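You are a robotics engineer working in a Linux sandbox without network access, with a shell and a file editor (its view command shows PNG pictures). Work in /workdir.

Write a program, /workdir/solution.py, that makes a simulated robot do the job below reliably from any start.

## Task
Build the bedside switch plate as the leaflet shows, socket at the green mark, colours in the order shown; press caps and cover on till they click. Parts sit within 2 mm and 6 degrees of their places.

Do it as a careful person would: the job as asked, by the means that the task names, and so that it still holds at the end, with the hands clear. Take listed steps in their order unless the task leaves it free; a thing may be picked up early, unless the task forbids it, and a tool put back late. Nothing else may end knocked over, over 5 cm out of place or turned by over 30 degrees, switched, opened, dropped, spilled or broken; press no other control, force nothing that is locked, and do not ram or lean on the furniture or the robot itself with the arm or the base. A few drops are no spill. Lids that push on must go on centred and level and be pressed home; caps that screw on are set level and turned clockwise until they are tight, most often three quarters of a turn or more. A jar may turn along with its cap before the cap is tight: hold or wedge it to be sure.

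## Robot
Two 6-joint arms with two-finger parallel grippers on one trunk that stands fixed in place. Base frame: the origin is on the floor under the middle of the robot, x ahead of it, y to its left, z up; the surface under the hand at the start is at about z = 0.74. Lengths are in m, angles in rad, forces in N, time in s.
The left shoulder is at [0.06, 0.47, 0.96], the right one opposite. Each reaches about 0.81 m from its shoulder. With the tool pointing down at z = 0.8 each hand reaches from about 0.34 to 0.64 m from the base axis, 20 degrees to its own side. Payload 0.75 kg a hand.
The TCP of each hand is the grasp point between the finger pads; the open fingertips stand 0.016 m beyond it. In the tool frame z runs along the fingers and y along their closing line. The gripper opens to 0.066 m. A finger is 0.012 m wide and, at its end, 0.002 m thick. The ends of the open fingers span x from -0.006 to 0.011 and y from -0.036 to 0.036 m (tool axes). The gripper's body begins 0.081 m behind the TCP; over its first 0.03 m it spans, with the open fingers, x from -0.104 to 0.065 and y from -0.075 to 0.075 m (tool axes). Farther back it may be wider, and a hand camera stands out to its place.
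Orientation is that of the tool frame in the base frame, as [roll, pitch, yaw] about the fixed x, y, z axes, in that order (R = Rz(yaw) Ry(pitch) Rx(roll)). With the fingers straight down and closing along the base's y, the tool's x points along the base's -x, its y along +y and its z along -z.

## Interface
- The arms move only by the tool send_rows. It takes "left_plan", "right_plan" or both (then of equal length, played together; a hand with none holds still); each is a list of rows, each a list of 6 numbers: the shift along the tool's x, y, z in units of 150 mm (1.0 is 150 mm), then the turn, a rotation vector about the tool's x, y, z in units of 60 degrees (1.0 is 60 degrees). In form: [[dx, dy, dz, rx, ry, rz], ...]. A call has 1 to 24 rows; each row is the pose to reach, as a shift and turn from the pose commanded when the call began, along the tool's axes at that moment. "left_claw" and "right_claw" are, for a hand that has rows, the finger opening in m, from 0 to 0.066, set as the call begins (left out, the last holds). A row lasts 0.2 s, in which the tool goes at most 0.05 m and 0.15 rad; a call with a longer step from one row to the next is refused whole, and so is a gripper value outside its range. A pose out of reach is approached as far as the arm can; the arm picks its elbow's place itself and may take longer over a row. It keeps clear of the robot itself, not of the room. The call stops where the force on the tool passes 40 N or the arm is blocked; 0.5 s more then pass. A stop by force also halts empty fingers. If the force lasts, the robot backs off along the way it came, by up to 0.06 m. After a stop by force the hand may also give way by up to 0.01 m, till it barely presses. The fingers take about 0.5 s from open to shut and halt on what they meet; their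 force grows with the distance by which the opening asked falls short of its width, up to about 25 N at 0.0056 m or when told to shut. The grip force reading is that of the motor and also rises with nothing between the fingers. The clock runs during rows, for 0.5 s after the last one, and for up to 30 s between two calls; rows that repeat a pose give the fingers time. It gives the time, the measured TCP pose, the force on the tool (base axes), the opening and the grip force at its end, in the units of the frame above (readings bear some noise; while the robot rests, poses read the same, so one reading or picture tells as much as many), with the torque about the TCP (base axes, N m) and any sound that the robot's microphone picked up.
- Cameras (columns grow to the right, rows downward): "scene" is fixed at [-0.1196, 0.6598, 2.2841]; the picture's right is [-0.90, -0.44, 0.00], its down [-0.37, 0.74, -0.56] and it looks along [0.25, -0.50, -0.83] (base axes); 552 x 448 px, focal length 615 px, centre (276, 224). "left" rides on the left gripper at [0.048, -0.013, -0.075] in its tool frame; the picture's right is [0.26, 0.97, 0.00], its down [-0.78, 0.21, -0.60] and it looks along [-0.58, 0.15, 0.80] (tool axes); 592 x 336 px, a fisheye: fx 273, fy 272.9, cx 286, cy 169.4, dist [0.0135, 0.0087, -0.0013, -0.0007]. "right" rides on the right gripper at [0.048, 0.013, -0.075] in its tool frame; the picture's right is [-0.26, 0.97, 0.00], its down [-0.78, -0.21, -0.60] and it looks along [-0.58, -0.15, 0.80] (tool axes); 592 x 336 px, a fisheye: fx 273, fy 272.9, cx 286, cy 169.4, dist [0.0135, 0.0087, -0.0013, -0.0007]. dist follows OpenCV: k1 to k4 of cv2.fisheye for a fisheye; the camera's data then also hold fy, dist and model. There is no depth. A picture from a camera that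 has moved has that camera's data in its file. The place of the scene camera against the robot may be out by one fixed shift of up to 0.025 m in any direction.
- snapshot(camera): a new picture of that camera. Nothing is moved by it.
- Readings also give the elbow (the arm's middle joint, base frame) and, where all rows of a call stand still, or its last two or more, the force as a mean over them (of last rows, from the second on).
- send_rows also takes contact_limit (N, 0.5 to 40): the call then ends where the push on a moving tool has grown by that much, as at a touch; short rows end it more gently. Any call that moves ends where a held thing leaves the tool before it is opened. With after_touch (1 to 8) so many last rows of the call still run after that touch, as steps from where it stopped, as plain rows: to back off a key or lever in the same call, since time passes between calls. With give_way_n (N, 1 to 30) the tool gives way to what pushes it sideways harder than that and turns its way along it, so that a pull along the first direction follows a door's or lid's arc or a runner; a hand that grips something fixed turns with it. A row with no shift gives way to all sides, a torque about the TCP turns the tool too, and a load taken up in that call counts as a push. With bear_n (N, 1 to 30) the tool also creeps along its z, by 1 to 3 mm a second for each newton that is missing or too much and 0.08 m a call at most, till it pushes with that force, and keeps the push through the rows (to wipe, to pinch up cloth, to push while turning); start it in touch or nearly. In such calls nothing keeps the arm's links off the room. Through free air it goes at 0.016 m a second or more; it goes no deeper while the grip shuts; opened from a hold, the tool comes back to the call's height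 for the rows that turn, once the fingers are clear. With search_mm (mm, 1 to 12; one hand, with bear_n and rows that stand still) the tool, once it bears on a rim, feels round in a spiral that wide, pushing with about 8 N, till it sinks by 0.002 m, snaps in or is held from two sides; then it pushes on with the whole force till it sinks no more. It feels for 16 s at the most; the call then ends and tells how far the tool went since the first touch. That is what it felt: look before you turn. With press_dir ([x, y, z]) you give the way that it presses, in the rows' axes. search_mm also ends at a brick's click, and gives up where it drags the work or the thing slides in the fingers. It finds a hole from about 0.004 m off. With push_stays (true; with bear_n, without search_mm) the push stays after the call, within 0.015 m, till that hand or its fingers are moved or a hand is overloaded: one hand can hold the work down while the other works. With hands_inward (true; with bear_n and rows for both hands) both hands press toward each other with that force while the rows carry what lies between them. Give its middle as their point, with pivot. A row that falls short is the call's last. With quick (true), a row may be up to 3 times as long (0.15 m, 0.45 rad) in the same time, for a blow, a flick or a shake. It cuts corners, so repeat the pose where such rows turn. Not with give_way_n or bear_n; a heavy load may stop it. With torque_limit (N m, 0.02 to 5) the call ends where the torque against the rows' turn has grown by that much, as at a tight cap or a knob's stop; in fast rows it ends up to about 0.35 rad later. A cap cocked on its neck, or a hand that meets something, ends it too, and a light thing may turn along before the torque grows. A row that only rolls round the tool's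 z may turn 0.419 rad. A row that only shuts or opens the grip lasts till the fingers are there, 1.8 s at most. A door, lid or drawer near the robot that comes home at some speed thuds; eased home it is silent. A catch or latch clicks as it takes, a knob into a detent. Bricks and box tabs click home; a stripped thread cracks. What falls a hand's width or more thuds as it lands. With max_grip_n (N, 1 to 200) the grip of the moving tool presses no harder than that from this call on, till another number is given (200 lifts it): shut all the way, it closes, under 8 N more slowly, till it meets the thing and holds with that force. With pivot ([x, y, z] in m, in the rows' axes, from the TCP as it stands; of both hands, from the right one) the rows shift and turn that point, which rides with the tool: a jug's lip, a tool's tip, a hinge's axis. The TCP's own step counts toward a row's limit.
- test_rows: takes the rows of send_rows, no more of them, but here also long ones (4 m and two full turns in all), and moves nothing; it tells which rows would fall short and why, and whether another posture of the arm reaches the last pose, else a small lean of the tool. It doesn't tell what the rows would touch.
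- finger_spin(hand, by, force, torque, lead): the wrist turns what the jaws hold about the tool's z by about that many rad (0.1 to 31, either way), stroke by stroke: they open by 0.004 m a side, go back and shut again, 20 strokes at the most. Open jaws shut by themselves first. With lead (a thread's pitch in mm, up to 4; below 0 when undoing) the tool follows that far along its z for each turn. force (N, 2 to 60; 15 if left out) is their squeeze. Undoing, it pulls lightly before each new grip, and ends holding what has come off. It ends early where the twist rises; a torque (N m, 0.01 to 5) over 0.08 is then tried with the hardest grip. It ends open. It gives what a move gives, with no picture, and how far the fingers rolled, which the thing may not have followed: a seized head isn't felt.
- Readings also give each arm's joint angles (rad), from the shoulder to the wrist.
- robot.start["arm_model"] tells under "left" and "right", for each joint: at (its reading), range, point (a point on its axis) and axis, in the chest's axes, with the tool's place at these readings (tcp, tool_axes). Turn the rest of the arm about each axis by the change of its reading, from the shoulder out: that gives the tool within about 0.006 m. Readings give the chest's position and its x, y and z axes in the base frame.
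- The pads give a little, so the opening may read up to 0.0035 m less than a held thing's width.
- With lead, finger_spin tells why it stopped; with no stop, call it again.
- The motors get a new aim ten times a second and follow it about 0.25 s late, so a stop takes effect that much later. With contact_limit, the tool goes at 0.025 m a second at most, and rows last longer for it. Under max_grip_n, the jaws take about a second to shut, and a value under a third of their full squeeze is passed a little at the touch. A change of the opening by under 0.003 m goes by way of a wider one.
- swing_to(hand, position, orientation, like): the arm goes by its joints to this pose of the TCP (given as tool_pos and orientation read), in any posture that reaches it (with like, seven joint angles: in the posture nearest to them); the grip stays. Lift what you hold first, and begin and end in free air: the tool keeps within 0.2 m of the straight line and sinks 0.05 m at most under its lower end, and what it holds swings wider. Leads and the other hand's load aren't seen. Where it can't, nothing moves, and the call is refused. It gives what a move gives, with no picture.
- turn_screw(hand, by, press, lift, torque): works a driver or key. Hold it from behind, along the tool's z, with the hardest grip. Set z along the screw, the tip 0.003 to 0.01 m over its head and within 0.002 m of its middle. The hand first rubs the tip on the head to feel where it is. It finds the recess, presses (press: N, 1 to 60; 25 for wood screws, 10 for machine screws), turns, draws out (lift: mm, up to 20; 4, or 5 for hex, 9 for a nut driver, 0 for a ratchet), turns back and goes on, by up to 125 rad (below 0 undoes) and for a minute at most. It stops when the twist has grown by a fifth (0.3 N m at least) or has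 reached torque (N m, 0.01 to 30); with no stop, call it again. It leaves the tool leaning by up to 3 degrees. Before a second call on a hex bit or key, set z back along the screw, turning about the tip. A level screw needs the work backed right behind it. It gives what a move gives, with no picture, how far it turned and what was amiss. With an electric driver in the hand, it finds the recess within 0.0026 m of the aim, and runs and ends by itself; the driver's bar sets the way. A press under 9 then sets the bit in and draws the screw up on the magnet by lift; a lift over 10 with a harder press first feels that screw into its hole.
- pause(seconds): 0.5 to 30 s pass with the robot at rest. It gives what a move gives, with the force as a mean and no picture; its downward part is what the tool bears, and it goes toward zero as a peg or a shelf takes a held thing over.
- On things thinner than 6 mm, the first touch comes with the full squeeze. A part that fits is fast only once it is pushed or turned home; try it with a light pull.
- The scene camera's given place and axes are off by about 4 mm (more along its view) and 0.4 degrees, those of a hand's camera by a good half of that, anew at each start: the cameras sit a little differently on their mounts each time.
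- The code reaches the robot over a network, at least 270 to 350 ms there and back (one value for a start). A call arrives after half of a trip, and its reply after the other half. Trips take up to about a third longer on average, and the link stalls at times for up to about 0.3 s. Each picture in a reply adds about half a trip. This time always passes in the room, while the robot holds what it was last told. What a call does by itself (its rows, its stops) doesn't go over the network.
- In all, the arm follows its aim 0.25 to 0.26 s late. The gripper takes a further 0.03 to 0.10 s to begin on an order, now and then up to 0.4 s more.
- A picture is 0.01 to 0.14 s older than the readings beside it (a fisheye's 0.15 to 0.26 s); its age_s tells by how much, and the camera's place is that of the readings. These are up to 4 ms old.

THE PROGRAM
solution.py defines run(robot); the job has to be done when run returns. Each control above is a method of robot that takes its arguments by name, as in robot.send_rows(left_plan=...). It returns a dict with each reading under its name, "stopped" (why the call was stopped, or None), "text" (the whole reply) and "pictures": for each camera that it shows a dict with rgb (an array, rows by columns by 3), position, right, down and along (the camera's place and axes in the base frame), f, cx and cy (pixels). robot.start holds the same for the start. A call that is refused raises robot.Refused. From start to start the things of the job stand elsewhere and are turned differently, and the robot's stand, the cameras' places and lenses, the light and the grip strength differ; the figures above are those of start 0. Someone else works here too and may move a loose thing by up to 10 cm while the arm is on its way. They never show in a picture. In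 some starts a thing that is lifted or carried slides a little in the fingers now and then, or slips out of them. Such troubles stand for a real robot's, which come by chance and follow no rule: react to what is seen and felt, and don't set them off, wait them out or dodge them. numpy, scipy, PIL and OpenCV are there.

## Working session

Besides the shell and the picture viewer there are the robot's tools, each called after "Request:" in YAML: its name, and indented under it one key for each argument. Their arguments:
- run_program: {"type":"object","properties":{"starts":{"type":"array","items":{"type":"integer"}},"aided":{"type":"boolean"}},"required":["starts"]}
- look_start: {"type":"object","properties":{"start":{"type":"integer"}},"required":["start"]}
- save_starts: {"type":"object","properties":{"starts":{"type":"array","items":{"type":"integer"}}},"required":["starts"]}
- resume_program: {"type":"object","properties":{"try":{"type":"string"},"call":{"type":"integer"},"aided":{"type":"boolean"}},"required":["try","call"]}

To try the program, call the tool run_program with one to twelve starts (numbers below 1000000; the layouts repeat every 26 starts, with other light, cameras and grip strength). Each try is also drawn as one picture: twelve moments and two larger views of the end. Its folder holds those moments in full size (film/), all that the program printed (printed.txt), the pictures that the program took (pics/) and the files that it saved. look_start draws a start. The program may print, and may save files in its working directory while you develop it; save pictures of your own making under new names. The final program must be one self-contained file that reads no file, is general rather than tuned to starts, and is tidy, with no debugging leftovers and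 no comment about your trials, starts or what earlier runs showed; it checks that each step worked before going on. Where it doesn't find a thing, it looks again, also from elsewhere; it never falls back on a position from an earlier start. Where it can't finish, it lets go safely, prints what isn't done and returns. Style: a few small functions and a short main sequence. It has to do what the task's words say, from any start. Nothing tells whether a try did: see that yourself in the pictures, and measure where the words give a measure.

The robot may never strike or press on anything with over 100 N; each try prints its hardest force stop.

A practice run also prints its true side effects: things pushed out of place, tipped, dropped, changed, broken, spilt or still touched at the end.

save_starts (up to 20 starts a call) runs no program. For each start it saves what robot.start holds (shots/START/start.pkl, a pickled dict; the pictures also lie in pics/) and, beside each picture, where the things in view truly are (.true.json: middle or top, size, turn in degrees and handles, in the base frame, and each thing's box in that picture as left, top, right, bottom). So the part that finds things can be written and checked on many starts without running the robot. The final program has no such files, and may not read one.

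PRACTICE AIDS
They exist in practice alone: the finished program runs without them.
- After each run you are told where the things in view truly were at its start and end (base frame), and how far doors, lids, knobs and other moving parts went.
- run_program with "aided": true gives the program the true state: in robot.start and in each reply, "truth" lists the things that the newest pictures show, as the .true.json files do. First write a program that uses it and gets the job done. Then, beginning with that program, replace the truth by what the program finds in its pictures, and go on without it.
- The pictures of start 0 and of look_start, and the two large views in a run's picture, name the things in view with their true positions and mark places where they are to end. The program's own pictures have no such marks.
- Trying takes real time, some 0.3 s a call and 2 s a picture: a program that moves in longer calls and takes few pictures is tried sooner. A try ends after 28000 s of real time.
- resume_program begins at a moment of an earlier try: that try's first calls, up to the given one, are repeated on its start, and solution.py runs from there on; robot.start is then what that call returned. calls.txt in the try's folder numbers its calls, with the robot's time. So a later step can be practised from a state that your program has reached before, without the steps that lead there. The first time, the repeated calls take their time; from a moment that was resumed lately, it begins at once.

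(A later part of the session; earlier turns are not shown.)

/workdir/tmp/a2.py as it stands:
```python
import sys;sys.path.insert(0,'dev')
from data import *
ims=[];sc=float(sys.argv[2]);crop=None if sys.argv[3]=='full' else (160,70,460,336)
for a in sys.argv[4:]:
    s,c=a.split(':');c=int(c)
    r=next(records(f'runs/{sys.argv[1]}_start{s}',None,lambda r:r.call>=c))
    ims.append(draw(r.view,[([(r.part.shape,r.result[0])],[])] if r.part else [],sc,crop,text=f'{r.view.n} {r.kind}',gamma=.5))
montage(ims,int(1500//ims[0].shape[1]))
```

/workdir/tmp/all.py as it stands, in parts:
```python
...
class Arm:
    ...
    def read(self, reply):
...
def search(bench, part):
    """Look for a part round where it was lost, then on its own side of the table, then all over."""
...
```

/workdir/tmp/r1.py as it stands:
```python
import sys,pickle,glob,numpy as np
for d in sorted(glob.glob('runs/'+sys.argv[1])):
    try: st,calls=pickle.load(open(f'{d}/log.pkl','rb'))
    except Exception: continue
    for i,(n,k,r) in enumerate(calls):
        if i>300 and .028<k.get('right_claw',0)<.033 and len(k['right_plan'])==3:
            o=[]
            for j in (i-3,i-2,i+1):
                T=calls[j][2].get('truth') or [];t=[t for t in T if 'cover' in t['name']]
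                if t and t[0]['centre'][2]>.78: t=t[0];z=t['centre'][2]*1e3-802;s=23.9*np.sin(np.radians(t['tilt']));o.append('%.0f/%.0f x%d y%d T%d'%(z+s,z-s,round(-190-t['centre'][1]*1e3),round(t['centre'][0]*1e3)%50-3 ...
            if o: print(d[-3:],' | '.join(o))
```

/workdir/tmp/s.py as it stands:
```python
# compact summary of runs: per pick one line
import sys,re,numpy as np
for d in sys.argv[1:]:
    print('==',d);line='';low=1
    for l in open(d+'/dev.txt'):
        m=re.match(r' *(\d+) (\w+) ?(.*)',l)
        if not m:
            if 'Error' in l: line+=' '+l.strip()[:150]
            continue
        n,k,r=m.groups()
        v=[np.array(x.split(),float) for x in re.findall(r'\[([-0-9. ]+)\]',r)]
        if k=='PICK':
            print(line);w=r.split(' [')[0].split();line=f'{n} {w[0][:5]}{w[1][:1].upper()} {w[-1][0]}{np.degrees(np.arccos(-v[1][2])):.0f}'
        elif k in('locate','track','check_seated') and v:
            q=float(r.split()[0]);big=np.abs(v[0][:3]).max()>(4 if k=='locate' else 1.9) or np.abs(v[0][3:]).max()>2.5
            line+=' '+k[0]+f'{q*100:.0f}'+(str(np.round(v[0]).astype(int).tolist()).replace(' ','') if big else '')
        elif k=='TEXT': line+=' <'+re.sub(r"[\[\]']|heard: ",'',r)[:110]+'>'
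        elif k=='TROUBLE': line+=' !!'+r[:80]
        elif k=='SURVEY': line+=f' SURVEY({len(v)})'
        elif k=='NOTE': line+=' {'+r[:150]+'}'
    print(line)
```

Request:
run_program:
  starts: [301,302,303,304,305,306,308,309,310,311,312,313]
  aided: true

```text
start 301: the program ran to its end; ended at 1083 s after 527 calls; force stops 0; side effects: none; picture: runs/046_start301/film.png
truly, at the start (base frame, m): grid frame middle [0.293, -0.068, 0.754], turned -96.0 degrees; wide socket module middle [0.599, 0.109, 0.757], turned -99.0 degrees; pilot lamp module middle [0.532, -0.003, 0.757], turned -93.0 degrees; switch module middle [0.439, -0.019, 0.757], turned -101.0 degrees; switch module middle [0.385, 0.074, 0.757], turned -84.0 degrees; switch module middle [0.426, 0.141, 0.757], turned -72.0 degrees; switch module middle [0.404, 0.193, 0.757], turned -92.0 degrees; switch module middle [0.511, 0.126, 0.757], turned -98.0 degrees; socket face middle [0.612, -0.49, 0.746], turned -94.0 degrees; orange lens middle [0.533, -0.47, 0.746], turned -83.0 degrees; red rocker middle [0.417, -0.525, 0.746], turned -81.0 degrees; black rocker middle [0.541, -0.387, 0.746], turned -82.0 degrees; white rocker middle [0.425, -0.464, 0.746], turned -70.0 degrees; blue rocker middle [0.531, -0.521, 0.746], turned -108.0 degrees; black rocker middle [0.433, -0.384, 0.746], turned -72.0 degrees; cover plate middle [0.318, -0.348, 0.757], turned -93.0 degrees
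truly, at the end (base frame, m): grid frame middle [0.485, -0.19, 0.794], turned -90.0 degrees; pilot lamp module middle [0.486, -0.267, 0.79], turned -90.0 degrees; switch module middle [0.486, -0.222, 0.79], turned -90.0 degrees; switch module middle [0.486, -0.245, 0.79], turned -90.0 degrees; switch module middle [0.486, -0.178, 0.79], turned -90.0 degrees; switch module middle [0.486, -0.2, 0.79], turned -90.0 degrees; socket face middle [0.486, -0.123, 0.805], turned -90.0 degrees; orange lens middle [0.486, -0.267, 0.805], turned -90.0 degrees; red rocker middle [0.486, -0.156, 0.805], turned -91.0 degrees; black rocker middle [0.486, -0.178, 0.805], turned -90.0 degrees; white rocker middle [0.486, -0.2, 0.805], turned -90.0 degrees; blue rocker middle [0.486, -0.222, 0.805], turned -90.0 degrees; black rocker middle [0.486, -0.245, 0.805], turned -90.0 degrees; cover plate middle [0.485, -0.19, 0.802], turned -90.0 degrees; blue dispenser pump head middle [0.405, 0.32, 0.896], slid to -0.0 (shut 0.0, open 0.011); blue dispenser pump middle [0.405, 0.325, 0.811], turned -90.0 degrees
truly, parts that move: blue dispenser pump head slides from 0 (shut) to 11 (open) mm: -0 at the start, -0 to -0 on the way, -0 at the end

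start 302: the program ran to its end; ended at 974 s after 490 calls; force stops 0; side effects: none; picture: runs/046_start302/film.png
truly, at the start (base frame, m): grid frame middle [0.316, -0.081, 0.754], turned -87.0 degrees; wide socket module middle [0.53, 0.074, 0.757], turned -105.0 degrees; pilot lamp module middle [0.54, -0.013, 0.757], turned -102.0 degrees; switch module middle [0.446, -0.021, 0.757], turned -99.0 degrees; switch module middle [0.431, 0.023, 0.757], turned -82.0 degrees; switch module middle [0.416, 0.169, 0.757], turned -75.0 degrees; switch module middle [0.3, 0.139, 0.757], turned -66.0 degrees; switch module middle [0.503, 0.158, 0.757], turned -69.0 degrees; socket face middle [0.499, -0.448, 0.746], turned -80.0 degrees; orange lens middle [0.435, -0.436, 0.746], turned -77.0 degrees; red rocker middle [0.416, -0.49, 0.746], turned -63.0 degrees; black rocker middle [0.498, -0.368, 0.746], turned -87.0 degrees; white rocker middle [0.331, -0.504, 0.746], turned -79.0 degrees; blue rocker middle [0.497, -0.589, 0.746], turned -92.0 degrees; black rocker middle [0.417, -0.386, 0.746], turned -74.0 degrees; cover plate middle [0.313, -0.335, 0.757], turned -89.0 degrees
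truly, at the end (base frame, m): grid frame middle [0.486, -0.189, 0.794], turned -90.0 degrees; pilot lamp module middle [0.486, -0.267, 0.79], turned -90.0 degrees; switch module middle [0.486, -0.245, 0.79], turned -90.0 degrees; switch module middle [0.486, -0.178, 0.79], turned -90.0 degrees; switch module middle [0.486, -0.222, 0.79], turned -90.0 degrees; switch module middle [0.486, -0.2, 0.79], turned -90.0 degrees; socket face middle [0.486, -0.123, 0.805], turned -90.0 degrees; orange lens middle [0.486, -0.267, 0.805], turned -90.0 degrees; red rocker middle [0.486, -0.156, 0.805], turned -90.0 degrees; black rocker middle [0.486, -0.178, 0.805], turned -90.0 degrees; white rocker middle [0.486, -0.2, 0.805], turned -90.0 degrees; blue rocker middle [0.486, -0.222, 0.805], turned -90.0 degrees; black rocker middle [0.486, -0.245, 0.805], turned -90.0 degrees; cover plate middle [0.485, -0.19, 0.802], turned -90.0 degrees; blue dispenser pump head middle [0.405, 0.32, 0.896], slid to -0.0 (shut 0.0, open 0.011); blue dispenser pump middle [0.405, 0.325, 0.811], turned -90.0 degrees
truly, parts that move: blue dispenser pump head slides from 0 (shut) to 11 (open) mm: -0 at the start, -0 to -0 on the way, -0 at the end

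start 303: the program ran to its end; ended at 996 s after 509 calls; force stops 0; side effects: none; picture: runs/046_start303/film.png
truly, at the start (base frame, m): grid frame middle [0.298, -0.062, 0.754], turned -91.0 degrees; wide socket module middle [0.581, 0.106, 0.757], turned -65.0 degrees; pilot lamp module middle [0.507, 0.004, 0.757], turned -115.0 degrees; switch module middle [0.398, -0.026, 0.757], turned -67.0 degrees; switch module middle [0.491, 0.115, 0.757], turned -106.0 degrees; switch module middle [0.437, 0.058, 0.757], turned -120.0 degrees; switch module middle [0.413, 0.159, 0.757], turned -108.0 degrees; switch module middle [0.477, 0.162, 0.757], turned -82.0 degrees; socket face middle [0.54, -0.465, 0.746], turned -73.0 degrees; orange lens middle [0.422, -0.439, 0.746], turned -69.0 degrees; red rocker middle [0.468, -0.491, 0.746], turned -112.0 degrees; black rocker middle [0.542, -0.4, 0.746], turned -76.0 degrees; white rocker middle [0.294, -0.479, 0.746], turned -92.0 degrees; blue rocker middle [0.376, -0.519, 0.746], turned -84.0 degrees; black rocker middle [0.48, -0.356, 0.746], turned -91.0 degrees; cover plate middle [0.307, -0.326, 0.757], turned -84.0 degrees
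truly, at the end (base frame, m): grid frame middle [0.486, -0.19, 0.794], turned -90.0 degrees; pilot lamp module middle [0.486, -0.267, 0.79], turned -90.0 degrees; switch module middle [0.486, -0.156, 0.79], turned -90.0 degrees; switch module middle [0.486, -0.178, 0.79], turned -90.0 degrees; switch module middle [0.486, -0.223, 0.79], turned -90.0 degrees; switch module middle [0.486, -0.245, 0.79], turned -90.0 degrees; switch module middle [0.486, -0.201, 0.79], turned -90.0 degrees; socket face middle [0.486, -0.123, 0.805], turned -90.0 degrees; orange lens middle [0.486, -0.267, 0.805], turned -90.0 degrees; red rocker middle [0.486, -0.156, 0.805], turned -90.0 degrees; black rocker middle [0.486, -0.245, 0.805], turned -90.0 degrees; white rocker middle [0.486, -0.201, 0.805], turned -90.0 degrees; blue rocker middle [0.486, -0.223, 0.805], turned -90.0 degrees; black rocker middle [0.486, -0.178, 0.805], turned -91.0 degrees; cover plate middle [0.485, -0.19, 0.802], turned -90.0 degrees; blue dispenser pump middle [0.405, 0.325, 0.811], turned -90.0 degrees
truly, parts that move: blue dispenser pump head slides from 0 (shut) to 11 (open) mm: -0 at the start, -0 to -0 on the way, -0 at the end

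start 304: the program ran to its end; ended at 1128 s after 541 calls; force stops 0; side effects: none; picture: runs/046_start304/film.png
truly, at the start (base frame, m): grid frame middle [0.296, -0.056, 0.754], turned -89.0 degrees; wide socket module middle [0.573, 0.055, 0.757], turned -90.0 degrees; pilot lamp module middle [0.466, -0.004, 0.757], turned -73.0 degrees; switch module middle [0.397, -0.014, 0.757], turned -97.0 degrees; switch module middle [0.481, 0.07, 0.757], turned -93.0 degrees; switch module middle [0.434, 0.116, 0.757], turned -85.0 degrees; switch module middle [0.317, 0.123, 0.757], turned -66.0 degrees; switch module middle [0.544, 0.194, 0.757], turned -101.0 degrees; socket face middle [0.526, -0.481, 0.746], turned -67.0 degrees; orange lens middle [0.455, -0.445, 0.746], turned -76.0 degrees; red rocker middle [0.423, -0.56, 0.746], turned -85.0 degrees; black rocker middle [0.5, -0.395, 0.746], turned -103.0 degrees; white rocker middle [0.426, -0.506, 0.746], turned -61.0 degrees; blue rocker middle [0.561, -0.548, 0.746], turned -85.0 degrees; black rocker middle [0.421, -0.392, 0.746], turned -70.0 degrees; cover plate middle [0.305, -0.319, 0.757], turned -96.0 degrees
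truly, at the end (base frame, m): pilot lamp module middle [0.485, -0.267, 0.79], turned -90.0 degrees; switch module middle [0.486, -0.245, 0.79], turned -90.0 degrees; socket face middle [0.486, -0.123, 0.805], turned -90.0 degrees; orange lens middle [0.485, -0.267, 0.805], turned -90.0 degrees; red rocker middle [0.486, -0.156, 0.805], turned -90.0 degrees; black rocker middle [0.486, -0.178, 0.805], turned -90.0 degrees; white rocker middle [0.486, -0.201, 0.805], turned -90.0 degrees; blue rocker middle [0.486, -0.223, 0.805], turned -90.0 degrees; black rocker middle [0.486, -0.245, 0.805], turned -90.0 degrees; cover plate middle [0.485, -0.19, 0.802], turned -90.0 degrees; blue dispenser pump middle [0.405, 0.325, 0.811], turned -90.0 degrees; brass thumb nut middle [0.295, 0.32, 0.747], turned 90.0 degrees; frame rest middle [0.305, -0.319, 0.746], turned -96.0 degrees; black dispenser pump head middle [0.475, 0.32, 0.896], slid to -0.0 (shut 0.0, open 0.011); brass thumb nut middle [0.295, 0.39, 0.747], turned 90.0 degrees; black dispenser pump middle [0.475, 0.325, 0.811], turned -90.0 degrees
truly, parts that move: black dispenser pump head slides from 0 (shut) to 11 (open) mm: -0 at the start, -0 to -0 on the way, -0 at the end

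start 305: the program ran to its end; ended at 1033 s after 505 calls; force stops 0; side effects: none; picture: runs/046_start305/film.png
truly, at the start (base frame, m): grid frame middle [0.306, -0.066, 0.754], turned -81.0 degrees; wide socket module middle [0.526, 0.083, 0.757], turned -78.0 degrees; pilot lamp module middle [0.536, -0.011, 0.757], turned -100.0 degrees; switch module middle [0.446, -0.002, 0.757], turned -100.0 degrees; switch module middle [0.451, 0.059, 0.757], turned -87.0 degrees; switch module middle [0.446, 0.175, 0.757], turned -106.0 degrees; switch module middle [0.329, 0.139, 0.757], turned -105.0 degrees; switch module middle [0.646, 0.132, 0.757], turned -119.0 degrees; socket face middle [0.56, -0.47, 0.746], turned -98.0 degrees; orange lens middle [0.487, -0.461, 0.746], turned -50.0 degrees; red rocker middle [0.399, -0.548, 0.746], turned -67.0 degrees; black rocker middle [0.511, -0.397, 0.746], turned -75.0 degrees; white rocker middle [0.343, -0.494, 0.746], turned -74.0 degrees; blue rocker middle [0.529, -0.558, 0.746], turned -91.0 degrees; black rocker middle [0.441, -0.36, 0.746], turned -104.0 degrees; cover plate middle [0.317, -0.339, 0.757], turned -94.0 degrees
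truly, at the end (base frame, m): grid frame middle [0.486, -0.19, 0.794], turned -90.0 degrees; pilot lamp module middle [0.486, -0.267, 0.79], turned -90.0 degrees; switch module middle [0.486, -0.223, 0.79], turned -90.0 degrees; switch module middle [0.486, -0.201, 0.79], turned -90.0 degrees; switch module middle [0.486, -0.178, 0.79], turned -90.0 degrees; switch module middle [0.486, -0.245, 0.79], turned -90.0 degrees; switch module middle [0.486, -0.156, 0.79], turned -90.0 degrees; socket face middle [0.486, -0.123, 0.805], turned -90.0 degrees; orange lens middle [0.486, -0.267, 0.805], turned -90.0 degrees; red rocker middle [0.486, -0.156, 0.805], turned -90.0 degrees; black rocker middle [0.486, -0.178, 0.805], turned -90.0 degrees; white rocker middle [0.486, -0.201, 0.805], turned -90.0 degrees; blue rocker middle [0.486, -0.223, 0.805], turned -90.0 degrees; black rocker middle [0.486, -0.245, 0.805], turned -90.0 degrees; cover plate middle [0.485, -0.19, 0.802], turned -90.0 degrees; blue dispenser pump head middle [0.405, 0.32, 0.896], slid to -0.0 (shut 0.0, open 0.011)
truly, parts that move: blue dispenser pump head slides from 0 (shut) to 11 (open) mm: -0 at the start, -0 to -0 on the way, -0 at the end

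start 306: the program ran to its end; ended at 476 s after 207 calls; force stops 0; side effects: none; picture: runs/046_start306/film.png
truly, at the start (base frame, m): grid frame middle [0.311, -0.055, 0.754], turned -100.0 degrees; wide socket module middle [0.607, 0.106, 0.757], turned -116.0 degrees; pilot lamp module middle [0.519, 0.0, 0.757], turned -109.0 degrees; switch module middle [0.431, 0.02, 0.757], turned -90.0 degrees; switch module middle [0.459, 0.089, 0.757], turned -96.0 degrees; switch module middle [0.41, 0.135, 0.757], turned -107.0 degrees; switch module middle [0.298, 0.154, 0.757], turned -106.0 degrees; switch module middle [0.586, 0.181, 0.757], turned -70.0 degrees; socket face middle [0.516, -0.457, 0.746], turned -67.0 degrees; orange lens middle [0.433, -0.444, 0.746], turned -79.0 degrees; red rocker middle [0.439, -0.543, 0.746], turned -119.0 degrees; black rocker middle [0.53, -0.397, 0.746], turned -84.0 degrees; white rocker middle [0.279, -0.49, 0.746], turned -91.0 degrees; blue rocker middle [0.538, -0.531, 0.746], turned -85.0 degrees; black rocker middle [0.449, -0.383, 0.746], turned -78.0 degrees; cover plate middle [0.316, -0.331, 0.757], turned -84.0 degrees
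truly, at the end (base frame, m): grid frame middle [0.485, -0.19, 0.794], turned -90.0 degrees; wide socket module middle [0.486, -0.122, 0.79], turned -90.0 degrees; pilot lamp module middle [0.519, 0.0, 0.757], turned -109.0 degrees; switch module middle [0.431, 0.02, 0.757], turned -90.0 degrees; switch module middle [0.459, 0.089, 0.757], turned -96.0 degrees; switch module middle [0.41, 0.135, 0.757], turned -107.0 degrees; switch module middle [0.298, 0.154, 0.757], turned -106.0 degrees; switch module middle [0.586, 0.181, 0.757], turned -70.0 degrees; socket face middle [0.516, -0.457, 0.746], turned -67.0 degrees; orange lens middle [0.433, -0.444, 0.746], turned -79.0 degrees; red rocker middle [0.439, -0.543, 0.746], turned -119.0 degrees; black rocker middle [0.53, -0.397, 0.746], turned -84.0 degrees; white rocker middle [0.279, -0.49, 0.746], turned -91.0 degrees; blue rocker middle [0.538, -0.531, 0.746], turned -85.0 degrees; black rocker middle [0.449, -0.383, 0.746], turned -78.0 degrees; cover plate middle [0.316, -0.331, 0.757], turned -84.0 degrees
truly, parts that move: blue dispenser pump head slides from 0 (shut) to 11 (open) mm: -0 at the start, -0 to -0 on the way, -0 at the end
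Not fitted: socket module, switch module, switch module, switch module, switch module, switch module, lamp module, socket face, red rocker, black rocker, white rocker, blue rocker, black rocker, orange lens, cover plate (it does not go down).

start 308: the program ran to its end; ended at 1040 s after 533 calls; force stops 0; side effects: none; picture: runs/046_start308/film.png
truly, at the start (base frame, m): grid frame middle [0.297, -0.064, 0.754], turned -90.0 degrees; wide socket module middle [0.506, 0.099, 0.757], turned -96.0 degrees; pilot lamp module middle [0.542, -0.005, 0.757], turned -99.0 degrees; switch module middle [0.437, -0.014, 0.757], turned -96.0 degrees; switch module middle [0.409, 0.077, 0.757], turned -78.0 degrees; switch module middle [0.437, 0.128, 0.757], turned -83.0 degrees; switch module middle [0.318, 0.105, 0.757], turned -76.0 degrees; switch module middle [0.504, 0.188, 0.757], turned -92.0 degrees; socket face middle [0.636, -0.393, 0.746], turned -94.0 degrees; orange lens middle [0.442, -0.453, 0.746], turned -111.0 degrees; red rocker middle [0.432, -0.541, 0.746], turned -93.0 degrees; black rocker middle [0.519, -0.421, 0.746], turned -95.0 degrees; white rocker middle [0.37, -0.482, 0.746], turned -128.0 degrees; blue rocker middle [0.638, -0.543, 0.746], turned -100.0 degrees; black rocker middle [0.426, -0.402, 0.746], turned -77.0 degrees; cover plate middle [0.315, -0.324, 0.757], turned -90.0 degrees
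truly, at the end (base frame, m): grid frame middle [0.486, -0.189, 0.794], turned -90.0 degrees; pilot lamp module middle [0.486, -0.267, 0.79], turned -90.0 degrees; switch module middle [0.486, -0.2, 0.79], turned -90.0 degrees; switch module middle [0.486, -0.178, 0.79], turned -90.0 degrees; switch module middle [0.486, -0.222, 0.79], turned -90.0 degrees; switch module middle [0.486, -0.244, 0.79], turned -90.0 degrees; socket face middle [0.486, -0.123, 0.805], turned -90.0 degrees; orange lens middle [0.486, -0.267, 0.805], turned -90.0 degrees; red rocker middle [0.486, -0.156, 0.805], turned -90.0 degrees; black rocker middle [0.486, -0.178, 0.805], turned -90.0 degrees; white rocker middle [0.486, -0.2, 0.805], turned -90.0 degrees; blue rocker middle [0.486, -0.222, 0.805], turned -90.0 degrees; black rocker middle [0.486, -0.244, 0.805], turned -90.0 degrees; cover plate middle [0.485, -0.19, 0.802], turned -90.0 degrees; blue dispenser pump head middle [0.405, 0.32, 0.896], slid to -0.0 (shut 0.0, open 0.011); blue dispenser pump middle [0.405, 0.325, 0.811], turned -90.0 degrees
truly, parts that move: blue dispenser pump head slides from 0 (shut) to 11 (open) mm: -0 at the start, -0 to -0 on the way, -0 at the end; black dispenser pump head slides from 0 (shut) to 11 (open) mm: -0 at the start, -0 to -0 on the way, -0 at the end; green dispenser pump head slides from 0 (shut) to 11 (open) mm: -0 at the start, -0 to -0 on the way, -0 at the end

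start 309: the program ran to its end; ended at 1035 s after 520 calls; force stops 0; side effects: none; picture: runs/046_start309/film.png
truly, at the start (base frame, m): grid frame middle [0.33, -0.039, 0.754], turned -91.0 degrees; wide socket module middle [0.578, 0.123, 0.757], turned -60.0 degrees; pilot lamp module middle [0.557, 0.049, 0.757], turned -91.0 degrees; switch module middle [0.425, -0.004, 0.757], turned -103.0 degrees; switch module middle [0.481, 0.078, 0.757], turned -82.0 degrees; switch module middle [0.437, 0.167, 0.757], turned -80.0 degrees; switch module middle [0.319, 0.135, 0.757], turned -76.0 degrees; switch module middle [0.614, 0.189, 0.757], turned -55.0 degrees; socket face middle [0.569, -0.459, 0.746], turned -102.0 degrees; orange lens middle [0.436, -0.454, 0.746], turned -127.0 degrees; red rocker middle [0.445, -0.533, 0.746], turned -75.0 degrees; black rocker middle [0.489, -0.387, 0.746], turned -111.0 degrees; white rocker middle [0.372, -0.509, 0.746], turned -94.0 degrees; blue rocker middle [0.616, -0.528, 0.746], turned -76.0 degrees; black rocker middle [0.421, -0.369, 0.746], turned -104.0 degrees; cover plate middle [0.297, -0.32, 0.757], turned -88.0 degrees
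truly, at the end (base frame, m): grid frame middle [0.486, -0.19, 0.794], turned -90.0 degrees; pilot lamp module middle [0.486, -0.267, 0.79], turned -90.0 degrees; switch module middle [0.486, -0.2, 0.79], turned -90.0 degrees; switch module middle [0.486, -0.222, 0.79], turned -90.0 degrees; switch module middle [0.486, -0.245, 0.79], turned -90.0 degrees; switch module middle [0.486, -0.178, 0.79], turned -90.0 degrees; socket face middle [0.486, -0.122, 0.805], turned -90.0 degrees; orange lens middle [0.486, -0.267, 0.805], turned -90.0 degrees; red rocker middle [0.486, -0.156, 0.805], turned -90.0 degrees; black rocker middle [0.486, -0.178, 0.805], turned -90.0 degrees; white rocker middle [0.486, -0.2, 0.805], turned -90.0 degrees; blue rocker middle [0.486, -0.222, 0.805], turned -90.0 degrees; black rocker middle [0.486, -0.245, 0.805], turned -90.0 degrees; cover plate middle [0.485, -0.19, 0.802], turned -90.0 degrees; blue dispenser pump middle [0.405, 0.325, 0.811], turned -90.0 degrees; brass thumb nut middle [0.295, 0.32, 0.747], turned 90.0 degrees

start 310: the program ran to its end; ended at 1039 s after 524 calls; force stops 0; side effects: none; picture: runs/046_start310/film.png
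truly, at the start (base frame, m): grid frame middle [0.304, -0.038, 0.754], turned -93.0 degrees; wide socket module middle [0.6, 0.041, 0.757], turned -83.0 degrees; pilot lamp module middle [0.49, 0.044, 0.757], turned -73.0 degrees; switch module middle [0.421, 0.028, 0.757], turned -92.0 degrees; switch module middle [0.503, 0.096, 0.757], turned -113.0 degrees; switch module middle [0.405, 0.112, 0.757], turned -89.0 degrees; switch module middle [0.286, 0.136, 0.757], turned -66.0 degrees; switch module middle [0.617, 0.131, 0.757], turned -64.0 degrees; socket face middle [0.512, -0.478, 0.746], turned -106.0 degrees; orange lens middle [0.406, -0.457, 0.746], turned -67.0 degrees; red rocker middle [0.425, -0.519, 0.746], turned -79.0 degrees; black rocker middle [0.544, -0.397, 0.746], turned -101.0 degrees; white rocker middle [0.358, -0.515, 0.746], turned -98.0 degrees; blue rocker middle [0.445, -0.574, 0.746], turned -95.0 degrees; black rocker middle [0.428, -0.385, 0.746], turned -83.0 degrees; cover plate middle [0.309, -0.313, 0.757], turned -94.0 degrees
truly, at the end (base frame, m): grid frame middle [0.486, -0.19, 0.794], turned -90.0 degrees; wide socket module middle [0.486, -0.123, 0.79], turned -90.0 degrees; pilot lamp module middle [0.486, -0.268, 0.79], turned -90.0 degrees; switch module middle [0.486, -0.156, 0.79], turned -90.0 degrees; switch module middle [0.486, -0.201, 0.79], turned -90.0 degrees; switch module middle [0.486, -0.223, 0.79], turned -90.0 degrees; switch module middle [0.486, -0.245, 0.79], turned -90.0 degrees; switch module middle [0.486, -0.179, 0.79], turned -90.0 degrees; socket face middle [0.486, -0.123, 0.805], turned -90.0 degrees; orange lens middle [0.486, -0.268, 0.805], turned -90.0 degrees; red rocker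 middle [0.486, -0.156, 0.805], turned -90.0 degrees; black rocker middle [0.486, -0.245, 0.805], turned -90.0 degrees; white rocker middle [0.486, -0.201, 0.805], turned -90.0 degrees; blue rocker middle [0.486, -0.223, 0.805], turned -90.0 degrees; black rocker middle [0.486, -0.179, 0.805], turned -90.0 degrees; cover plate middle [0.485, -0.19, 0.802], turned -90.0 degrees
truly, parts that move: blue dispenser pump head slides from 0 (shut) to 11 (open) mm: -0 at the start, -0 to -0 on the way, -0 at the end

start 311: the program ran to its end; ended at 1003 s after 504 calls; force stops 0; side effects: none; picture: runs/046_start311/film.png
truly, at the start (base frame, m): grid frame middle [0.292, -0.069, 0.754], turned -86.0 degrees; wide socket module middle [0.589, -0.037, 0.757], turned -85.0 degrees; pilot lamp module middle [0.459, 0.004, 0.757], turned -71.0 degrees; switch module middle [0.393, 0.024, 0.757], turned -99.0 degrees; switch module middle [0.452, 0.081, 0.757], turned -108.0 degrees; switch module middle [0.527, 0.091, 0.757], turned -83.0 degrees; switch module middle [0.308, 0.14, 0.757], turned -58.0 degrees; switch module middle [0.519, 0.181, 0.757], turned -117.0 degrees; socket face middle [0.637, -0.387, 0.746], turned -125.0 degrees; orange lens middle [0.478, -0.465, 0.746], turned -67.0 degrees; red rocker middle [0.405, -0.505, 0.746], turned -105.0 degrees; black rocker middle [0.544, -0.412, 0.746], turned -103.0 degrees; white rocker middle [0.331, -0.492, 0.746], turned -80.0 degrees; blue rocker middle [0.482, -0.534, 0.746], turned -90.0 degrees; black rocker middle [0.454, -0.373, 0.746], turned -88.0 degrees; cover plate middle [0.315, -0.329, 0.757], turned -86.0 degrees
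truly, at the end (base frame, m): grid frame middle [0.486, -0.19, 0.794], turned -90.0 degrees; pilot lamp module middle [0.486, -0.267, 0.79], turned -90.0 degrees; switch module middle [0.486, -0.245, 0.79], turned -90.0 degrees; socket face middle [0.486, -0.122, 0.805], turned -90.0 degrees; orange lens middle [0.486, -0.267, 0.805], turned -91.0 degrees; red rocker middle [0.486, -0.156, 0.805], turned -90.0 degrees; black rocker middle [0.486, -0.245, 0.805], turned -90.0 degrees; white rocker middle [0.486, -0.2, 0.805], turned -90.0 degrees; blue rocker middle [0.486, -0.222, 0.805], turned -90.0 degrees; black rocker middle [0.486, -0.178, 0.805], turned -90.0 degrees; cover plate middle [0.485, -0.19, 0.802], turned -90.0 degrees; blue dispenser pump head middle [0.405, 0.32, 0.896], slid to -0.0 (shut 0.0, open 0.011); blue dispenser pump middle [0.405, 0.325, 0.811], turned -90.0 degrees; brass thumb nut middle [0.295, 0.32, 0.747], turned 90.0 degrees; frame rest middle [0.315, -0.329, 0.746], turned -86.0 degrees; black dispenser pump head middle [0.475, 0.32, 0.896], slid to -0.0 (shut 0.0, open 0.011)
truly, parts that move: blue dispenser pump head slides from 0 (shut) to 11 (open) mm: -0 at the start, -0 to -0 on the way, -0 at the end; black dispenser pump head slides from 0 (shut) to 11 (open) mm: -0 at the start, -0 to -0 on the way, -0 at the end

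start 312: the program ran to its end; ended at 1112 s after 545 calls; force stops 0; side effects: none; picture: runs/046_start312/film.png
truly, at the start (base frame, m): grid frame middle [0.321, -0.034, 0.754], turned -89.0 degrees; wide socket module middle [0.576, -0.003, 0.757], turned -110.0 degrees; pilot lamp module middle [0.507, -0.001, 0.757], turned -91.0 degrees; switch module middle [0.486, 0.063, 0.757], turned -85.0 degrees; switch module middle [0.423, 0.041, 0.757], turned -85.0 degrees; switch module middle [0.435, 0.176, 0.757], turned -83.0 degrees; switch module middle [0.366, 0.131, 0.757], turned -49.0 degrees; switch module middle [0.511, 0.136, 0.757], turned -89.0 degrees; socket face middle [0.488, -0.482, 0.746], turned -101.0 degrees; orange lens middle [0.42, -0.453, 0.746], turned -91.0 degrees; red rocker middle [0.407, -0.535, 0.746], turned -84.0 degrees; black rocker middle [0.488, -0.427, 0.746], turned -97.0 degrees; white rocker middle [0.263, -0.499, 0.746], turned -116.0 degrees; blue rocker middle [0.536, -0.553, 0.746], turned -100.0 degrees; black rocker middle [0.428, -0.372, 0.746], turned -124.0 degrees; cover plate middle [0.324, -0.332, 0.757], turned -92.0 degrees
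truly, at the end (base frame, m): grid frame middle [0.485, -0.19, 0.794], turned -90.0 degrees; wide socket module middle [0.486, -0.123, 0.79], turned -90.0 degrees; pilot lamp module middle [0.485, -0.267, 0.79], turned -90.0 degrees; switch module middle [0.485, -0.245, 0.79], turned -90.0 degrees; switch module middle [0.485, -0.156, 0.79], turned -90.0 degrees; switch module middle [0.485, -0.223, 0.79], turned -90.0 degrees; switch module middle [0.486, -0.178, 0.79], turned -90.0 degrees; switch module middle [0.486, -0.2, 0.79], turned -90.0 degrees; socket face middle [0.486, -0.123, 0.805], turned -90.0 degrees; orange lens middle [0.485, -0.267, 0.805], turned -90.0 degrees; red rocker middle [0.485, -0.156, 0.805], turned -90.0 degrees; black rocker middle [0.486, -0.178, 0.805], turned -90.0 degrees; white rocker middle [0.486, -0.2, 0.805], turned -91.0 degrees; blue rocker middle [0.485, -0.223, 0.805], turned -91.0 degrees; black rocker middle [0.485, -0.245, 0.805], turned -90.0 degrees; cover plate middle [0.485, -0.19, 0.802], turned -90.0 degrees

start 313: the program ran to its end; ended at 1031 s after 517 calls; force stops 0; side effects: none; picture: runs/046_start313/film.png
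truly, at the start (base frame, m): grid frame middle [0.286, -0.048, 0.754], turned -90.0 degrees; wide socket module middle [0.635, 0.041, 0.757], turned -108.0 degrees; pilot lamp module middle [0.546, 0.045, 0.757], turned -122.0 degrees; switch module middle [0.423, -0.013, 0.757], turned -72.0 degrees; switch module middle [0.466, 0.081, 0.757], turned -94.0 degrees; switch module middle [0.403, 0.099, 0.757], turned -95.0 degrees; switch module middle [0.435, 0.174, 0.757], turned -99.0 degrees; switch module middle [0.508, 0.19, 0.757], turned -88.0 degrees; socket face middle [0.522, -0.464, 0.746], turned -73.0 degrees; orange lens middle [0.428, -0.46, 0.746], turned -81.0 degrees; red rocker middle [0.44, -0.552, 0.746], turned -78.0 degrees; black rocker middle [0.513, -0.404, 0.746], turned -80.0 degrees; white rocker middle [0.373, -0.519, 0.746], turned -90.0 degrees; blue rocker middle [0.546, -0.545, 0.746], turned -83.0 degrees; black rocker middle [0.437, -0.364, 0.746], turned -92.0 degrees; cover plate middle [0.315, -0.326, 0.757], turned -99.0 degrees
truly, at the end (base frame, m): grid frame middle [0.486, -0.189, 0.794], turned -90.0 degrees; pilot lamp module middle [0.485, -0.267, 0.79], turned -90.0 degrees; switch module middle [0.486, -0.178, 0.79], turned -90.0 degrees; switch module middle [0.486, -0.156, 0.79], turned -90.0 degrees; switch module middle [0.486, -0.223, 0.79], turned -90.0 degrees; switch module middle [0.486, -0.2, 0.79], turned -90.0 degrees; socket face middle [0.486, -0.123, 0.805], turned -91.0 degrees; orange lens middle [0.485, -0.267, 0.805], turned -90.0 degrees; red rocker middle [0.486, -0.156, 0.805], turned -90.0 degrees; black rocker middle [0.486, -0.245, 0.805], turned -90.0 degrees; white rocker middle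 [0.486, -0.2, 0.805], turned -90.0 degrees; blue rocker middle [0.486, -0.223, 0.805], turned -90.0 degrees; black rocker middle [0.486, -0.178, 0.805], turned -90.0 degrees; cover plate middle [0.485, -0.19, 0.802], turned -90.0 degrees; blue dispenser pump head middle [0.405, 0.32, 0.896], slid to -0.0 (shut 0.0, open 0.011); blue dispenser pump middle [0.405, 0.325, 0.811], turned -90.0 degrees
truly, parts that move: blue dispenser pump head slides from 0 (shut) to 11 (open) mm: -0 at the start, -0 to -0 on the way, -0 at the end
```

```bash
cd /workdir; python3 tmp/r1.py '046*'; python3 tmp/s.py runs/046_* | cut -c1-250 | grep -E '==|!!|pop|coverP' | tr '\n' ' ' | sed 's/== runs\/046_start/\n/g' | cut -c1-600; echo; python3 tmp/ins.py '046*' | grep -v '^    '
```

```text
301 23/9 x1 y-5 T0 | 21/9 x-2 y0 T1 | 1/1 x-2 y1 T0
302 21/9 x4 y-4 T0 | 20/8 x0 y1 T0 | 1/1 x0 y0 T0
303 21/9 x3 y-3 T0 | 19/7 x0 y1 T0 | 1/1 x0 y0 T0
304 22/10 x6 y-5 T0 | 21/9 x2 y0 T0 | 7/5 x2 y1 T0
305 22/10 x1 y-5 T0 | 21/9 x-2 y0 T0 | 1/1 x-2 y1 T0
308 21/9 x1 y-3 T0 | 21/9 x-2 y1 T0 | 1/1 x-2 y2 T0
309 22/10 x3 y-5 T0 | 20/8 x0 y1 T0 | 1/1 x0 y0 T0
310 21/9 x3 y-3 T0 | 21/9 x0 y1 T0 | 1/1 x0 y0 T0
311 22/10 x1 y-3 T0 | 20/8 x-2 y1 T0 | 1/1 x-2 y1 T0
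312 21/9 x4 y-6 T0 | 21/9 x0 y0 T0 | 1/1 x0 y0 T0
313 23/9 x1 y-5 T0 | 22/10 x-2 y0 T2 | 1/1 x0 y0 T0

301 492 coverP r0 l82 l84 t81 t78 t82 t81 c80 {p9:1:0} <snap> {p13:1:0} 
302 463 coverP r0 l84 l79 t75 t78 t78 t79 c85 <snap> {p9:1:0} 
303 482 coverP r0 l88 l86 t85 t83 t85 t87 c90 <snap> {p9:1:0} 
304 283 switcM r0 !!it is not where it was seen l22[10,40,0,0,0,179] {recover} SURVEY(10) 507 coverP r0 l84 l85 t87 t86 t80 t86 c78[2,0,4,0,3,0] c75[-5,-3,5,-3,0,1] <snap> {p9:1:0} 
305 478 coverP r0 l83 l78 t79 t82 t78 t80 c69[-1,1,3,4,0,0] <snap> {p9:1:0} 
306 109 sockeM r0 l62 l66 t54[-1,2,0,0,0,1] t55 t56 t57 {p9:0:0} !!it does not go down {recover} c69[1,-1,2,-1,-1,0] {p9:0:0} !!it does not go down {recover} c70 {p9:0:0} !!it does not go down {recover} c69 {p9:0:0} !!it does not go down {recover} c68 {p 
308 498 coverP r0 l85 l81 t75 t78 t80 t81 c91 {p9:1:0} <snap> {p13:1:0} 
309 347 redR r0 l78 !!it is not where it was seen l10 {recover} SURVEY(7) 493 coverP r0 l88 l89 t88 t85 t86 t86 c84 <snap> {p9:1:0} 
310 497 coverP r0 l85 l83 t83 t84 t84 t85 c89 <snap> {p9:1:0} 
311 477 coverP r0 l80 l88 t82 t81 t83 t81 c86 <snap> {p9:1:0} 
312 518 coverP r0 l82 l87 t88 t88 t89 t89 c85 <snap> {p9:1:0} 
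313 490 coverP r0 l85 l86 t85 t91 t91 t90 c91 <snap> {p9:1:0} 

modules 78 first ok 0.962 x -0.32 0.76 y -0.44 0.83 est x 0.06 0.61
  x -3.0:1/1 -2.5:1/1 -1.5:6/6 -1.0:8/8 -0.5:27/28 +0.0:11/12 +0.5:21/22 +1.0:2/2 +1.5:1/1
  y -3.0:1/1 -2.0:3/4 -1.0:34/35 +0.0:30/30 +1.0:10/11
  attempts Counter({1: 75, 2: 3})
caps 77 first ok 0.909 x 0.5 0.93 y -1.55 0.81 est x 0.72 0.72
  x -2.0:1/4 -1.5:1/2 -1.0:3/7 -0.5:7/8 +0.0:9/9 +0.5:30/30 +1.0:9/9 +1.5:14/15 +2.5:3/4 +3.5:0/2
  y -3.0:7/8 -2.0:31/36 -1.0:27/32 +0.0:9/10 +1.0:1/2
  attempts Counter({1: 70, 2: 5, 4: 1, 6: 1})
```

```bash
cd /workdir; awk '$1>=116 && $1<=146' runs/046_start306/dev.txt | cut -c1-130; grep ' cal right' runs/046_start306/dev.txt | head -8 | cut -c1-120; python3 - <<'E'
import glob,re,numpy as np
R=[]
for f in sorted(glob.glob('runs/0[34]*/dev.txt')+glob.glob('runs/029*/dev.txt')):
    L=open(f).read().split('\n');name='';v=[]
    for i,l in enumerate(L):
        if ' PICK ' in l: name=' '.join(l.split()[2:4])
        if 'NOTE p9' in l:
            m=re.search(r'miss \[(\S+) (\S+) (\S+)',L[i-2])
            if m: v.append((name,float(m[3])))
    if len(v)>8: R.append((f[5:17],v))
for k in('socket module','switch module','lamp module','socket face','rocker','lens','cover'):
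    a=np.array([x for f,v in R for n,x in v if k in n and '306' not in f]);print(k,len(a),a.mean().round(2),a.std().round(2),np.sort(a)[:4],np.sort(a)[-5:])
print(sorted((round(np.mean([x for n,x in v]),1).item(),f[-3:]) for f,v in R)[:6],sorted((round(np.mean([x for n,x in v]),1).item(),f[-3:]) for f,v in R)[-4:])
E
```

```text
 117 move r [367.4 -25.3 782.9] miss [0.3 -0.5 -1.7 -0.2 -0.0 0.0] F [-2 -2 -7] o39.8
 118 cal right 0.86 [0.0 -0.0 -0.3 0.0 0.0 0.0] [20 0 -3 1 -13 16 2 -14 7]
 118 track 0.54 [-0.6 2.1 0.3 -0.2 0.3 0.8]
 119 move r [482.0 -121.7 850.9] miss [1.4 0.2 -3.9 -0.2 0.2 -0.2] F [-17 -13 0] o39.8
 120 cal right 0.79 [0.4 0.8 -0.0 -0.1 0.0 0.2] [22 1 -1 -0 -14 15 4 -14 8]
 120 track 0.55 [-0.1 1.2 -0.2 0.8 -0.0 -0.5]
 121 move r [481.2 -121.9 839.2] miss [1.0 1.2 0.7 0.2 -0.3 -0.2] F [6 6 4] o39.8
 122 cal right 0.77 [0.1 0.0 -0.1 -0.0 -0.2 0.1] [23 1 -0 -3 -16 15 3 -14 8]
 122 track 0.56 [0.3 -0.4 -0.3 -0.1 -0.4 0.1]
 123 move r [481.6 -121.8 831.5] miss [0.0 0.5 -0.5 -0.1 -0.1 0.1] F [1 2 4] o39.8
 124 cal right 0.75 [0.1 0.2 0.2 -0.1 0.1 0.0] [23 1 -0 -3 -14 15 4 -14 8]
 124 track 0.57 [0.5 -0.1 -0.1 -0.0 -0.1 -0.1]
 125 move r [481.7 -121.3 821.1] miss [0.5 0.3 0.4 -0.2 -0.2 -0.1] F [4 3 6] o39.8
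 126 move r [482.2 -121.0 816.4] miss [0.5 0.3 4.9 0.1 -0.1 0.0] F [0 -0 10] o39.8
 127 move r [482.7 -120.7 821.3] miss [-0.0 0.1 0.2 0.0 0.0 -0.0] F [-7 -7 -2] o39.8
 129 move r [482.8 -120.6 853.6] miss [0.3 0.6 0.8 -0.1 0.1 -0.0] F [2 1 -6] o48.7
 130 move r [485.4 -122.1 845.3] miss [0.1 0.5 0.0 0.0 0.0 0.2] F [-0 0 4] o13.9
 131 move r [485.4 -122.1 814.3] miss [2.3 1.4 17.8 0.6 -0.9 0.1] F [4 3 23] o15.6
 132 move r [485.4 -122.1 847.3] miss [-0.2 -0.6 0.3 0.0 0.2 -0.1] F [-0 -0 -8] o18.5
 132 NOTE p9:0:0
 132 TROUBLE it does not go down
 132 NOTE recover
 134 move r [485.8 -121.8 885.2] miss [0.3 -0.3 0.6 -0.1 0.1 -0.0] F [-1 -2 -7] o27.4
 136 move r [485.8 -138.8 863.5] miss [-0.2 0.2 1.4 0.1 -0.3 -0.0] F [18 12 -2] o66.0
 137 cal right 0.80 [-1.0 -1.3 -0.5 -0.1 -0.2 -0.2] [23 -1 3 -8 -17 20 2 -14 8]
 137 check_seated 0.69 [1.3 -1.0 2.3 -1.3 -0.7 -0.1]
 138 move r [485.4 -122.1 845.3] miss [-0.5 -1.3 -1.0 0.1 0.1 0.1] F [-17 -15 0] o14.2
 139 move r [485.4 -122.1 814.3] miss [0.5 -0.5 17.3 0.2 -0.4 0.1] F [0 -0 25] o13.9
 140 move r [485.4 -122.1 847.3] miss [-0.3 -1.2 -1.3 0.2 -0.1 -0.0] F [-1 -1 -7] o18.0
 140 NOTE p9:0:0
 140 TROUBLE it does not go down
 140 NOTE recover
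 142 move r [484.7 -122.2 883.2] miss [-0.3 -0.7 -0.9 -0.0 0.2 0.1] F [-2 -1 -6] o26.9
 144 move r [485.8 -138.8 863.5] miss [-0.2 0.0 0.9 0.1 -0.1 0.2] F [18 14 -1] o66.0
 145 cal right 0.80 [-0.2 -0.2 -0.0 -0.1 -0.2 -0.1] [23 -2 4 -10 -19 22 2 -14 8]
 145 check_seated 0.70 [0.1 -0.1 1.6 0.2 0.2 0.0]
 146 move r [485.4 -122.1 845.3] miss [-0.9 -0.1 -0.8 -0.1 -0.1 -0.1] F [-17 -15 -1] o14.2
   5 cal right 1.00 [0.7 1.1 10.8 0.3 -0.2 0.0] [1 -10 -6 2 10 1 2 1 4]
   5 cal right 0.83 [0.0 0.0 0.0 -0.0 -0.0 -0.0] [1 -10 -6 2 10 1 2 1 4]
   7 cal right 0.82 [-6.6 0.4 -2.4 -0.1 -0.5 -0.0] [24 2 -12 -6 1 26 3 -7 6]
   9 cal right 0.86 [-0.5 -2.6 -0.0 0.0 -0.0 -0.0] [17 7 -10 -6 -8 18 -1 -7 10]
  11 cal right 0.93 [0.7 -0.0 -0.0 -0.1 -0.1 0.3] [21 7 -9 -7 -10 18 0 -8 10]
  13 cal right 0.77 [1.0 -2.1 -0.6 -0.0 0.1 0.4] [17 10 -14 -8 -7 8 0 -9 9]
  41 cal right 0.80 [-0.4 -0.6 -2.0 0.0 0.1 -0.0] [19 4 -10 -7 -4 10 2 -10 7]
  43 cal right 0.00 [0.0 0.0 0.0 0.0 0.0 0.0] [19 4 -10 -7 -4 10 2 -10 7]
socket module 71 11.05 0.39 [10.3 10.4 10.4 10.5] [11.6 11.7 11.9 12.1 12.2]
switch module 355 10.82 0.41 [9.8 9.9 9.9 9.9] [11.8 11.8 11.9 12.  12.1]
lamp module 71 10.87 0.41 [10.  10.1 10.2 10.3] [11.6 11.6 11.7 11.8 11.9]
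socket face 71 10.04 0.44 [9.3 9.3 9.4 9.4] [10.8 10.9 11.  11.1 11.4]
rocker 353 10.08 0.46 [9.  9.2 9.2 9.2] [11.2 11.3 11.4 11.4 11.6]
lens 70 10.11 0.38 [9.5 9.5 9.5 9.5] [10.7 10.8 10.8 10.9 11.2]
cover 68 11.37 0.51 [10.2 10.5 10.5 10.6] [12.2 12.2 12.3 12.4 12.5]
[(9.9, '289'), (10.0, '219'), (10.0, '245'), (10.0, '263'), (10.0, '296'), (10.0, '305')] [(11.2, '312'), (11.4, '276'), (11.5, '235'), (17.4, '306')]
```

```bash
cd /workdir; export SRC=tmp/all.py OMP_NUM_THREADS=1; for r in 305 308; do grep -A26 'PICK socket module right' runs/046_start$r/dev.txt | grep -v ' cal ' | tail -14 | cut -c1-110; done; python3 tmp/c3.py 046_start306 118 140 all | cut -c1-150; python3 tmp/a2.py 046 0.83 full 306:114 306:118 306:124 306:137 305:100 305:110
```

```text
  99 move r [348.2 -20.0 783.2] miss [-0.2 0.2 -0.4 0.1 -0.0 0.1] F [3 4 -7] o41.2
 100 track 0.67 [-0.3 0.6 0.3 -0.6 0.2 0.2]
 101 move r [477.1 -109.6 850.9] miss [1.5 -0.7 -0.7 -0.1 -0.2 0.0] F [6 6 4] o41.2
 102 track 0.65 [-0.1 0.2 -0.5 0.6 0.2 -0.2]
 103 move r [477.2 -109.6 839.3] miss [-0.4 0.1 -0.4 0.0 0.1 0.2] F [-3 -2 3] o41.2
 104 track 0.69 [0.2 -0.0 0.2 0.0 0.2 0.2]
 105 move r [477.2 -109.2 831.1] miss [-0.4 -0.4 -0.5 0.1 0.3 0.1] F [-2 -2 3] o41.2
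 106 track 0.69 [-0.0 0.6 -0.3 0.3 -0.8 -0.4]
 107 move r [476.8 -109.7 820.9] miss [0.8 -0.4 -0.0 -0.2 -0.4 0.0] F [5 4 4] o41.2
 108 move r [477.6 -110.1 815.9] miss [0.1 -0.5 0.9 0.1 -0.0 -0.1] F [3 4 5] o41.2
 109 move r [477.7 -110.6 816.8] miss [-0.0 0.2 -0.8 -0.0 -0.1 0.1] F [14 12 -1] o41.2
 111 move r [477.6 -110.6 848.1] miss [-0.5 -0.5 -0.2 0.0 -0.0 -0.0] F [-1 -0 -8] o50.1
 112 move r [479.3 -110.0 845.3] miss [-0.2 -2.3 -1.1 -0.4 0.1 0.1] F [-9 -7 2] o14.3
 113 move r [479.3 -110.0 814.3] miss [0.9 2.1 10.4 0.5 -0.6 -0.2] F [9 7 18] o14.6
  99 move r [343.4 -56.7 778.9] miss [0.1 -0.1 -0.8 -0.0 -0.0 0.1] F [-3 -3 -8] o40.3
 100 track 0.63 [-0.4 0.1 0.2 0.2 -0.1 -0.3]
 101 move r [470.5 -110.8 848.3] miss [1.1 -1.9 -2.8 -0.2 0.4 0.1] F [-20 -15 -1] o40.3
 102 track 0.62 [-0.2 -0.2 -0.6 -0.6 0.5 0.6]
 103 move r [470.4 -110.7 837.0] miss [0.6 -0.3 -0.7 0.2 0.3 0.2] F [5 4 4] o40.3
 104 track 0.63 [0.9 0.1 0.7 0.5 -1.0 -0.6]
 105 move r [470.6 -110.3 828.5] miss [-0.2 -1.4 -2.1 -0.2 0.4 0.1] F [-17 -15 1] o40.3
 106 track 0.67 [-0.5 0.4 0.2 0.4 0.0 -0.3]
 107 move r [470.4 -110.7 817.9] miss [-0.2 -0.1 -0.4 -0.1 -0.0 -0.2] F [5 3 4] o40.3
 108 move r [470.2 -110.8 812.5] miss [-0.3 -0.1 1.9 -0.1 -0.0 0.1] F [-1 -1 8] o40.3
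 109 move r [469.9 -110.9 814.4] miss [0.1 0.1 0.2 0.0 0.0 0.0] F [4 4 0] o40.3
 111 move r [469.8 -110.5 846.8] miss [-0.7 0.0 -0.2 0.2 0.1 -0.0] F [-1 -2 -7] o49.4
 112 move r [471.6 -109.6 845.3] miss [-0.6 1.3 0.4 0.1 0.1 0.2] F [0 1 4] o14.3
 113 move r [471.6 -109.6 814.3] miss [1.0 1.2 11.0 0.3 -0.4 -0.1] F [9 10 19] o14.0
118 track 0.54 [-0.6 2.1 0.3 -0.2 0.3 0.8]
119 mv(-68 -3 54) miss(-0 1 -4) F[-17 -13 0] | wide [-67 1 45] y0 t1
120 track 0.55 [-0.1 1.2 -0.2 0.8 -0.0 -0.5] | wide [-67 1 45] y0 t1
121 mv(-68 -4 42) miss(-1 1 1) F[6 6 4] | wide [-67 0 37] y0 t0
122 track 0.56 [0.3 -0.4 -0.3 -0.1 -0.4 0.1] | wide [-67 0 37] y0 t0
123 mv(-68 -3 34) miss(-0 0 -0) F[1 2 4] | wide [-66 -1 28] y0 t1
124 track 0.57 [0.5 -0.1 -0.1 -0.0 -0.1 -0.1] | wide [-66 -1 28] y0 t1
125 mv(-69 -3 24) miss(-0 0 0) F[4 3 6] | wide [-66 -1 19] y0 t0
126 mv(-69 -3 19) miss(-0 0 5) F[0 -0 10] | wide [-67 0 19] y0 t0
127 mv(-69 -2 24) miss(-0 -0 0) F[-7 -7 -2] | wide [-67 0 19] y0 t0
129 mv(-69 -2 57) miss(-1 0 1) F[2 1 -6]
130 mv(-68 0 48) miss(-0 0 0) F[-0 0 4]
131 mv(-68 0 17) miss(-1 2 18) F[4 3 23]
132 mv(-68 0 50) miss(1 -0 0) F[-0 -0 -8] | NOTE p9:0:0 | TROUBLE it does not go down | NOTE recover
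134 mv(-68 1 88) miss(0 0 1) F[-1 -2 -7]
136 mv(-51 1 66) miss(-0 -0 1) F[18 12 -2]
137 check_seated 0.69 [1.3 -1.0 2.3 -1.3 -0.7 -0.1]
138 mv(-68 0 48) miss(1 -0 -1) F[-17 -15 0]
139 mv(-68 0 17) miss(0 0 17) F[0 -0 25]
140 mv(-68 0 50) miss(1 -0 -1) F[-1 -1 -7] | NOTE p9:0:0 | TROUBLE it does not go down | NOTE recover
```

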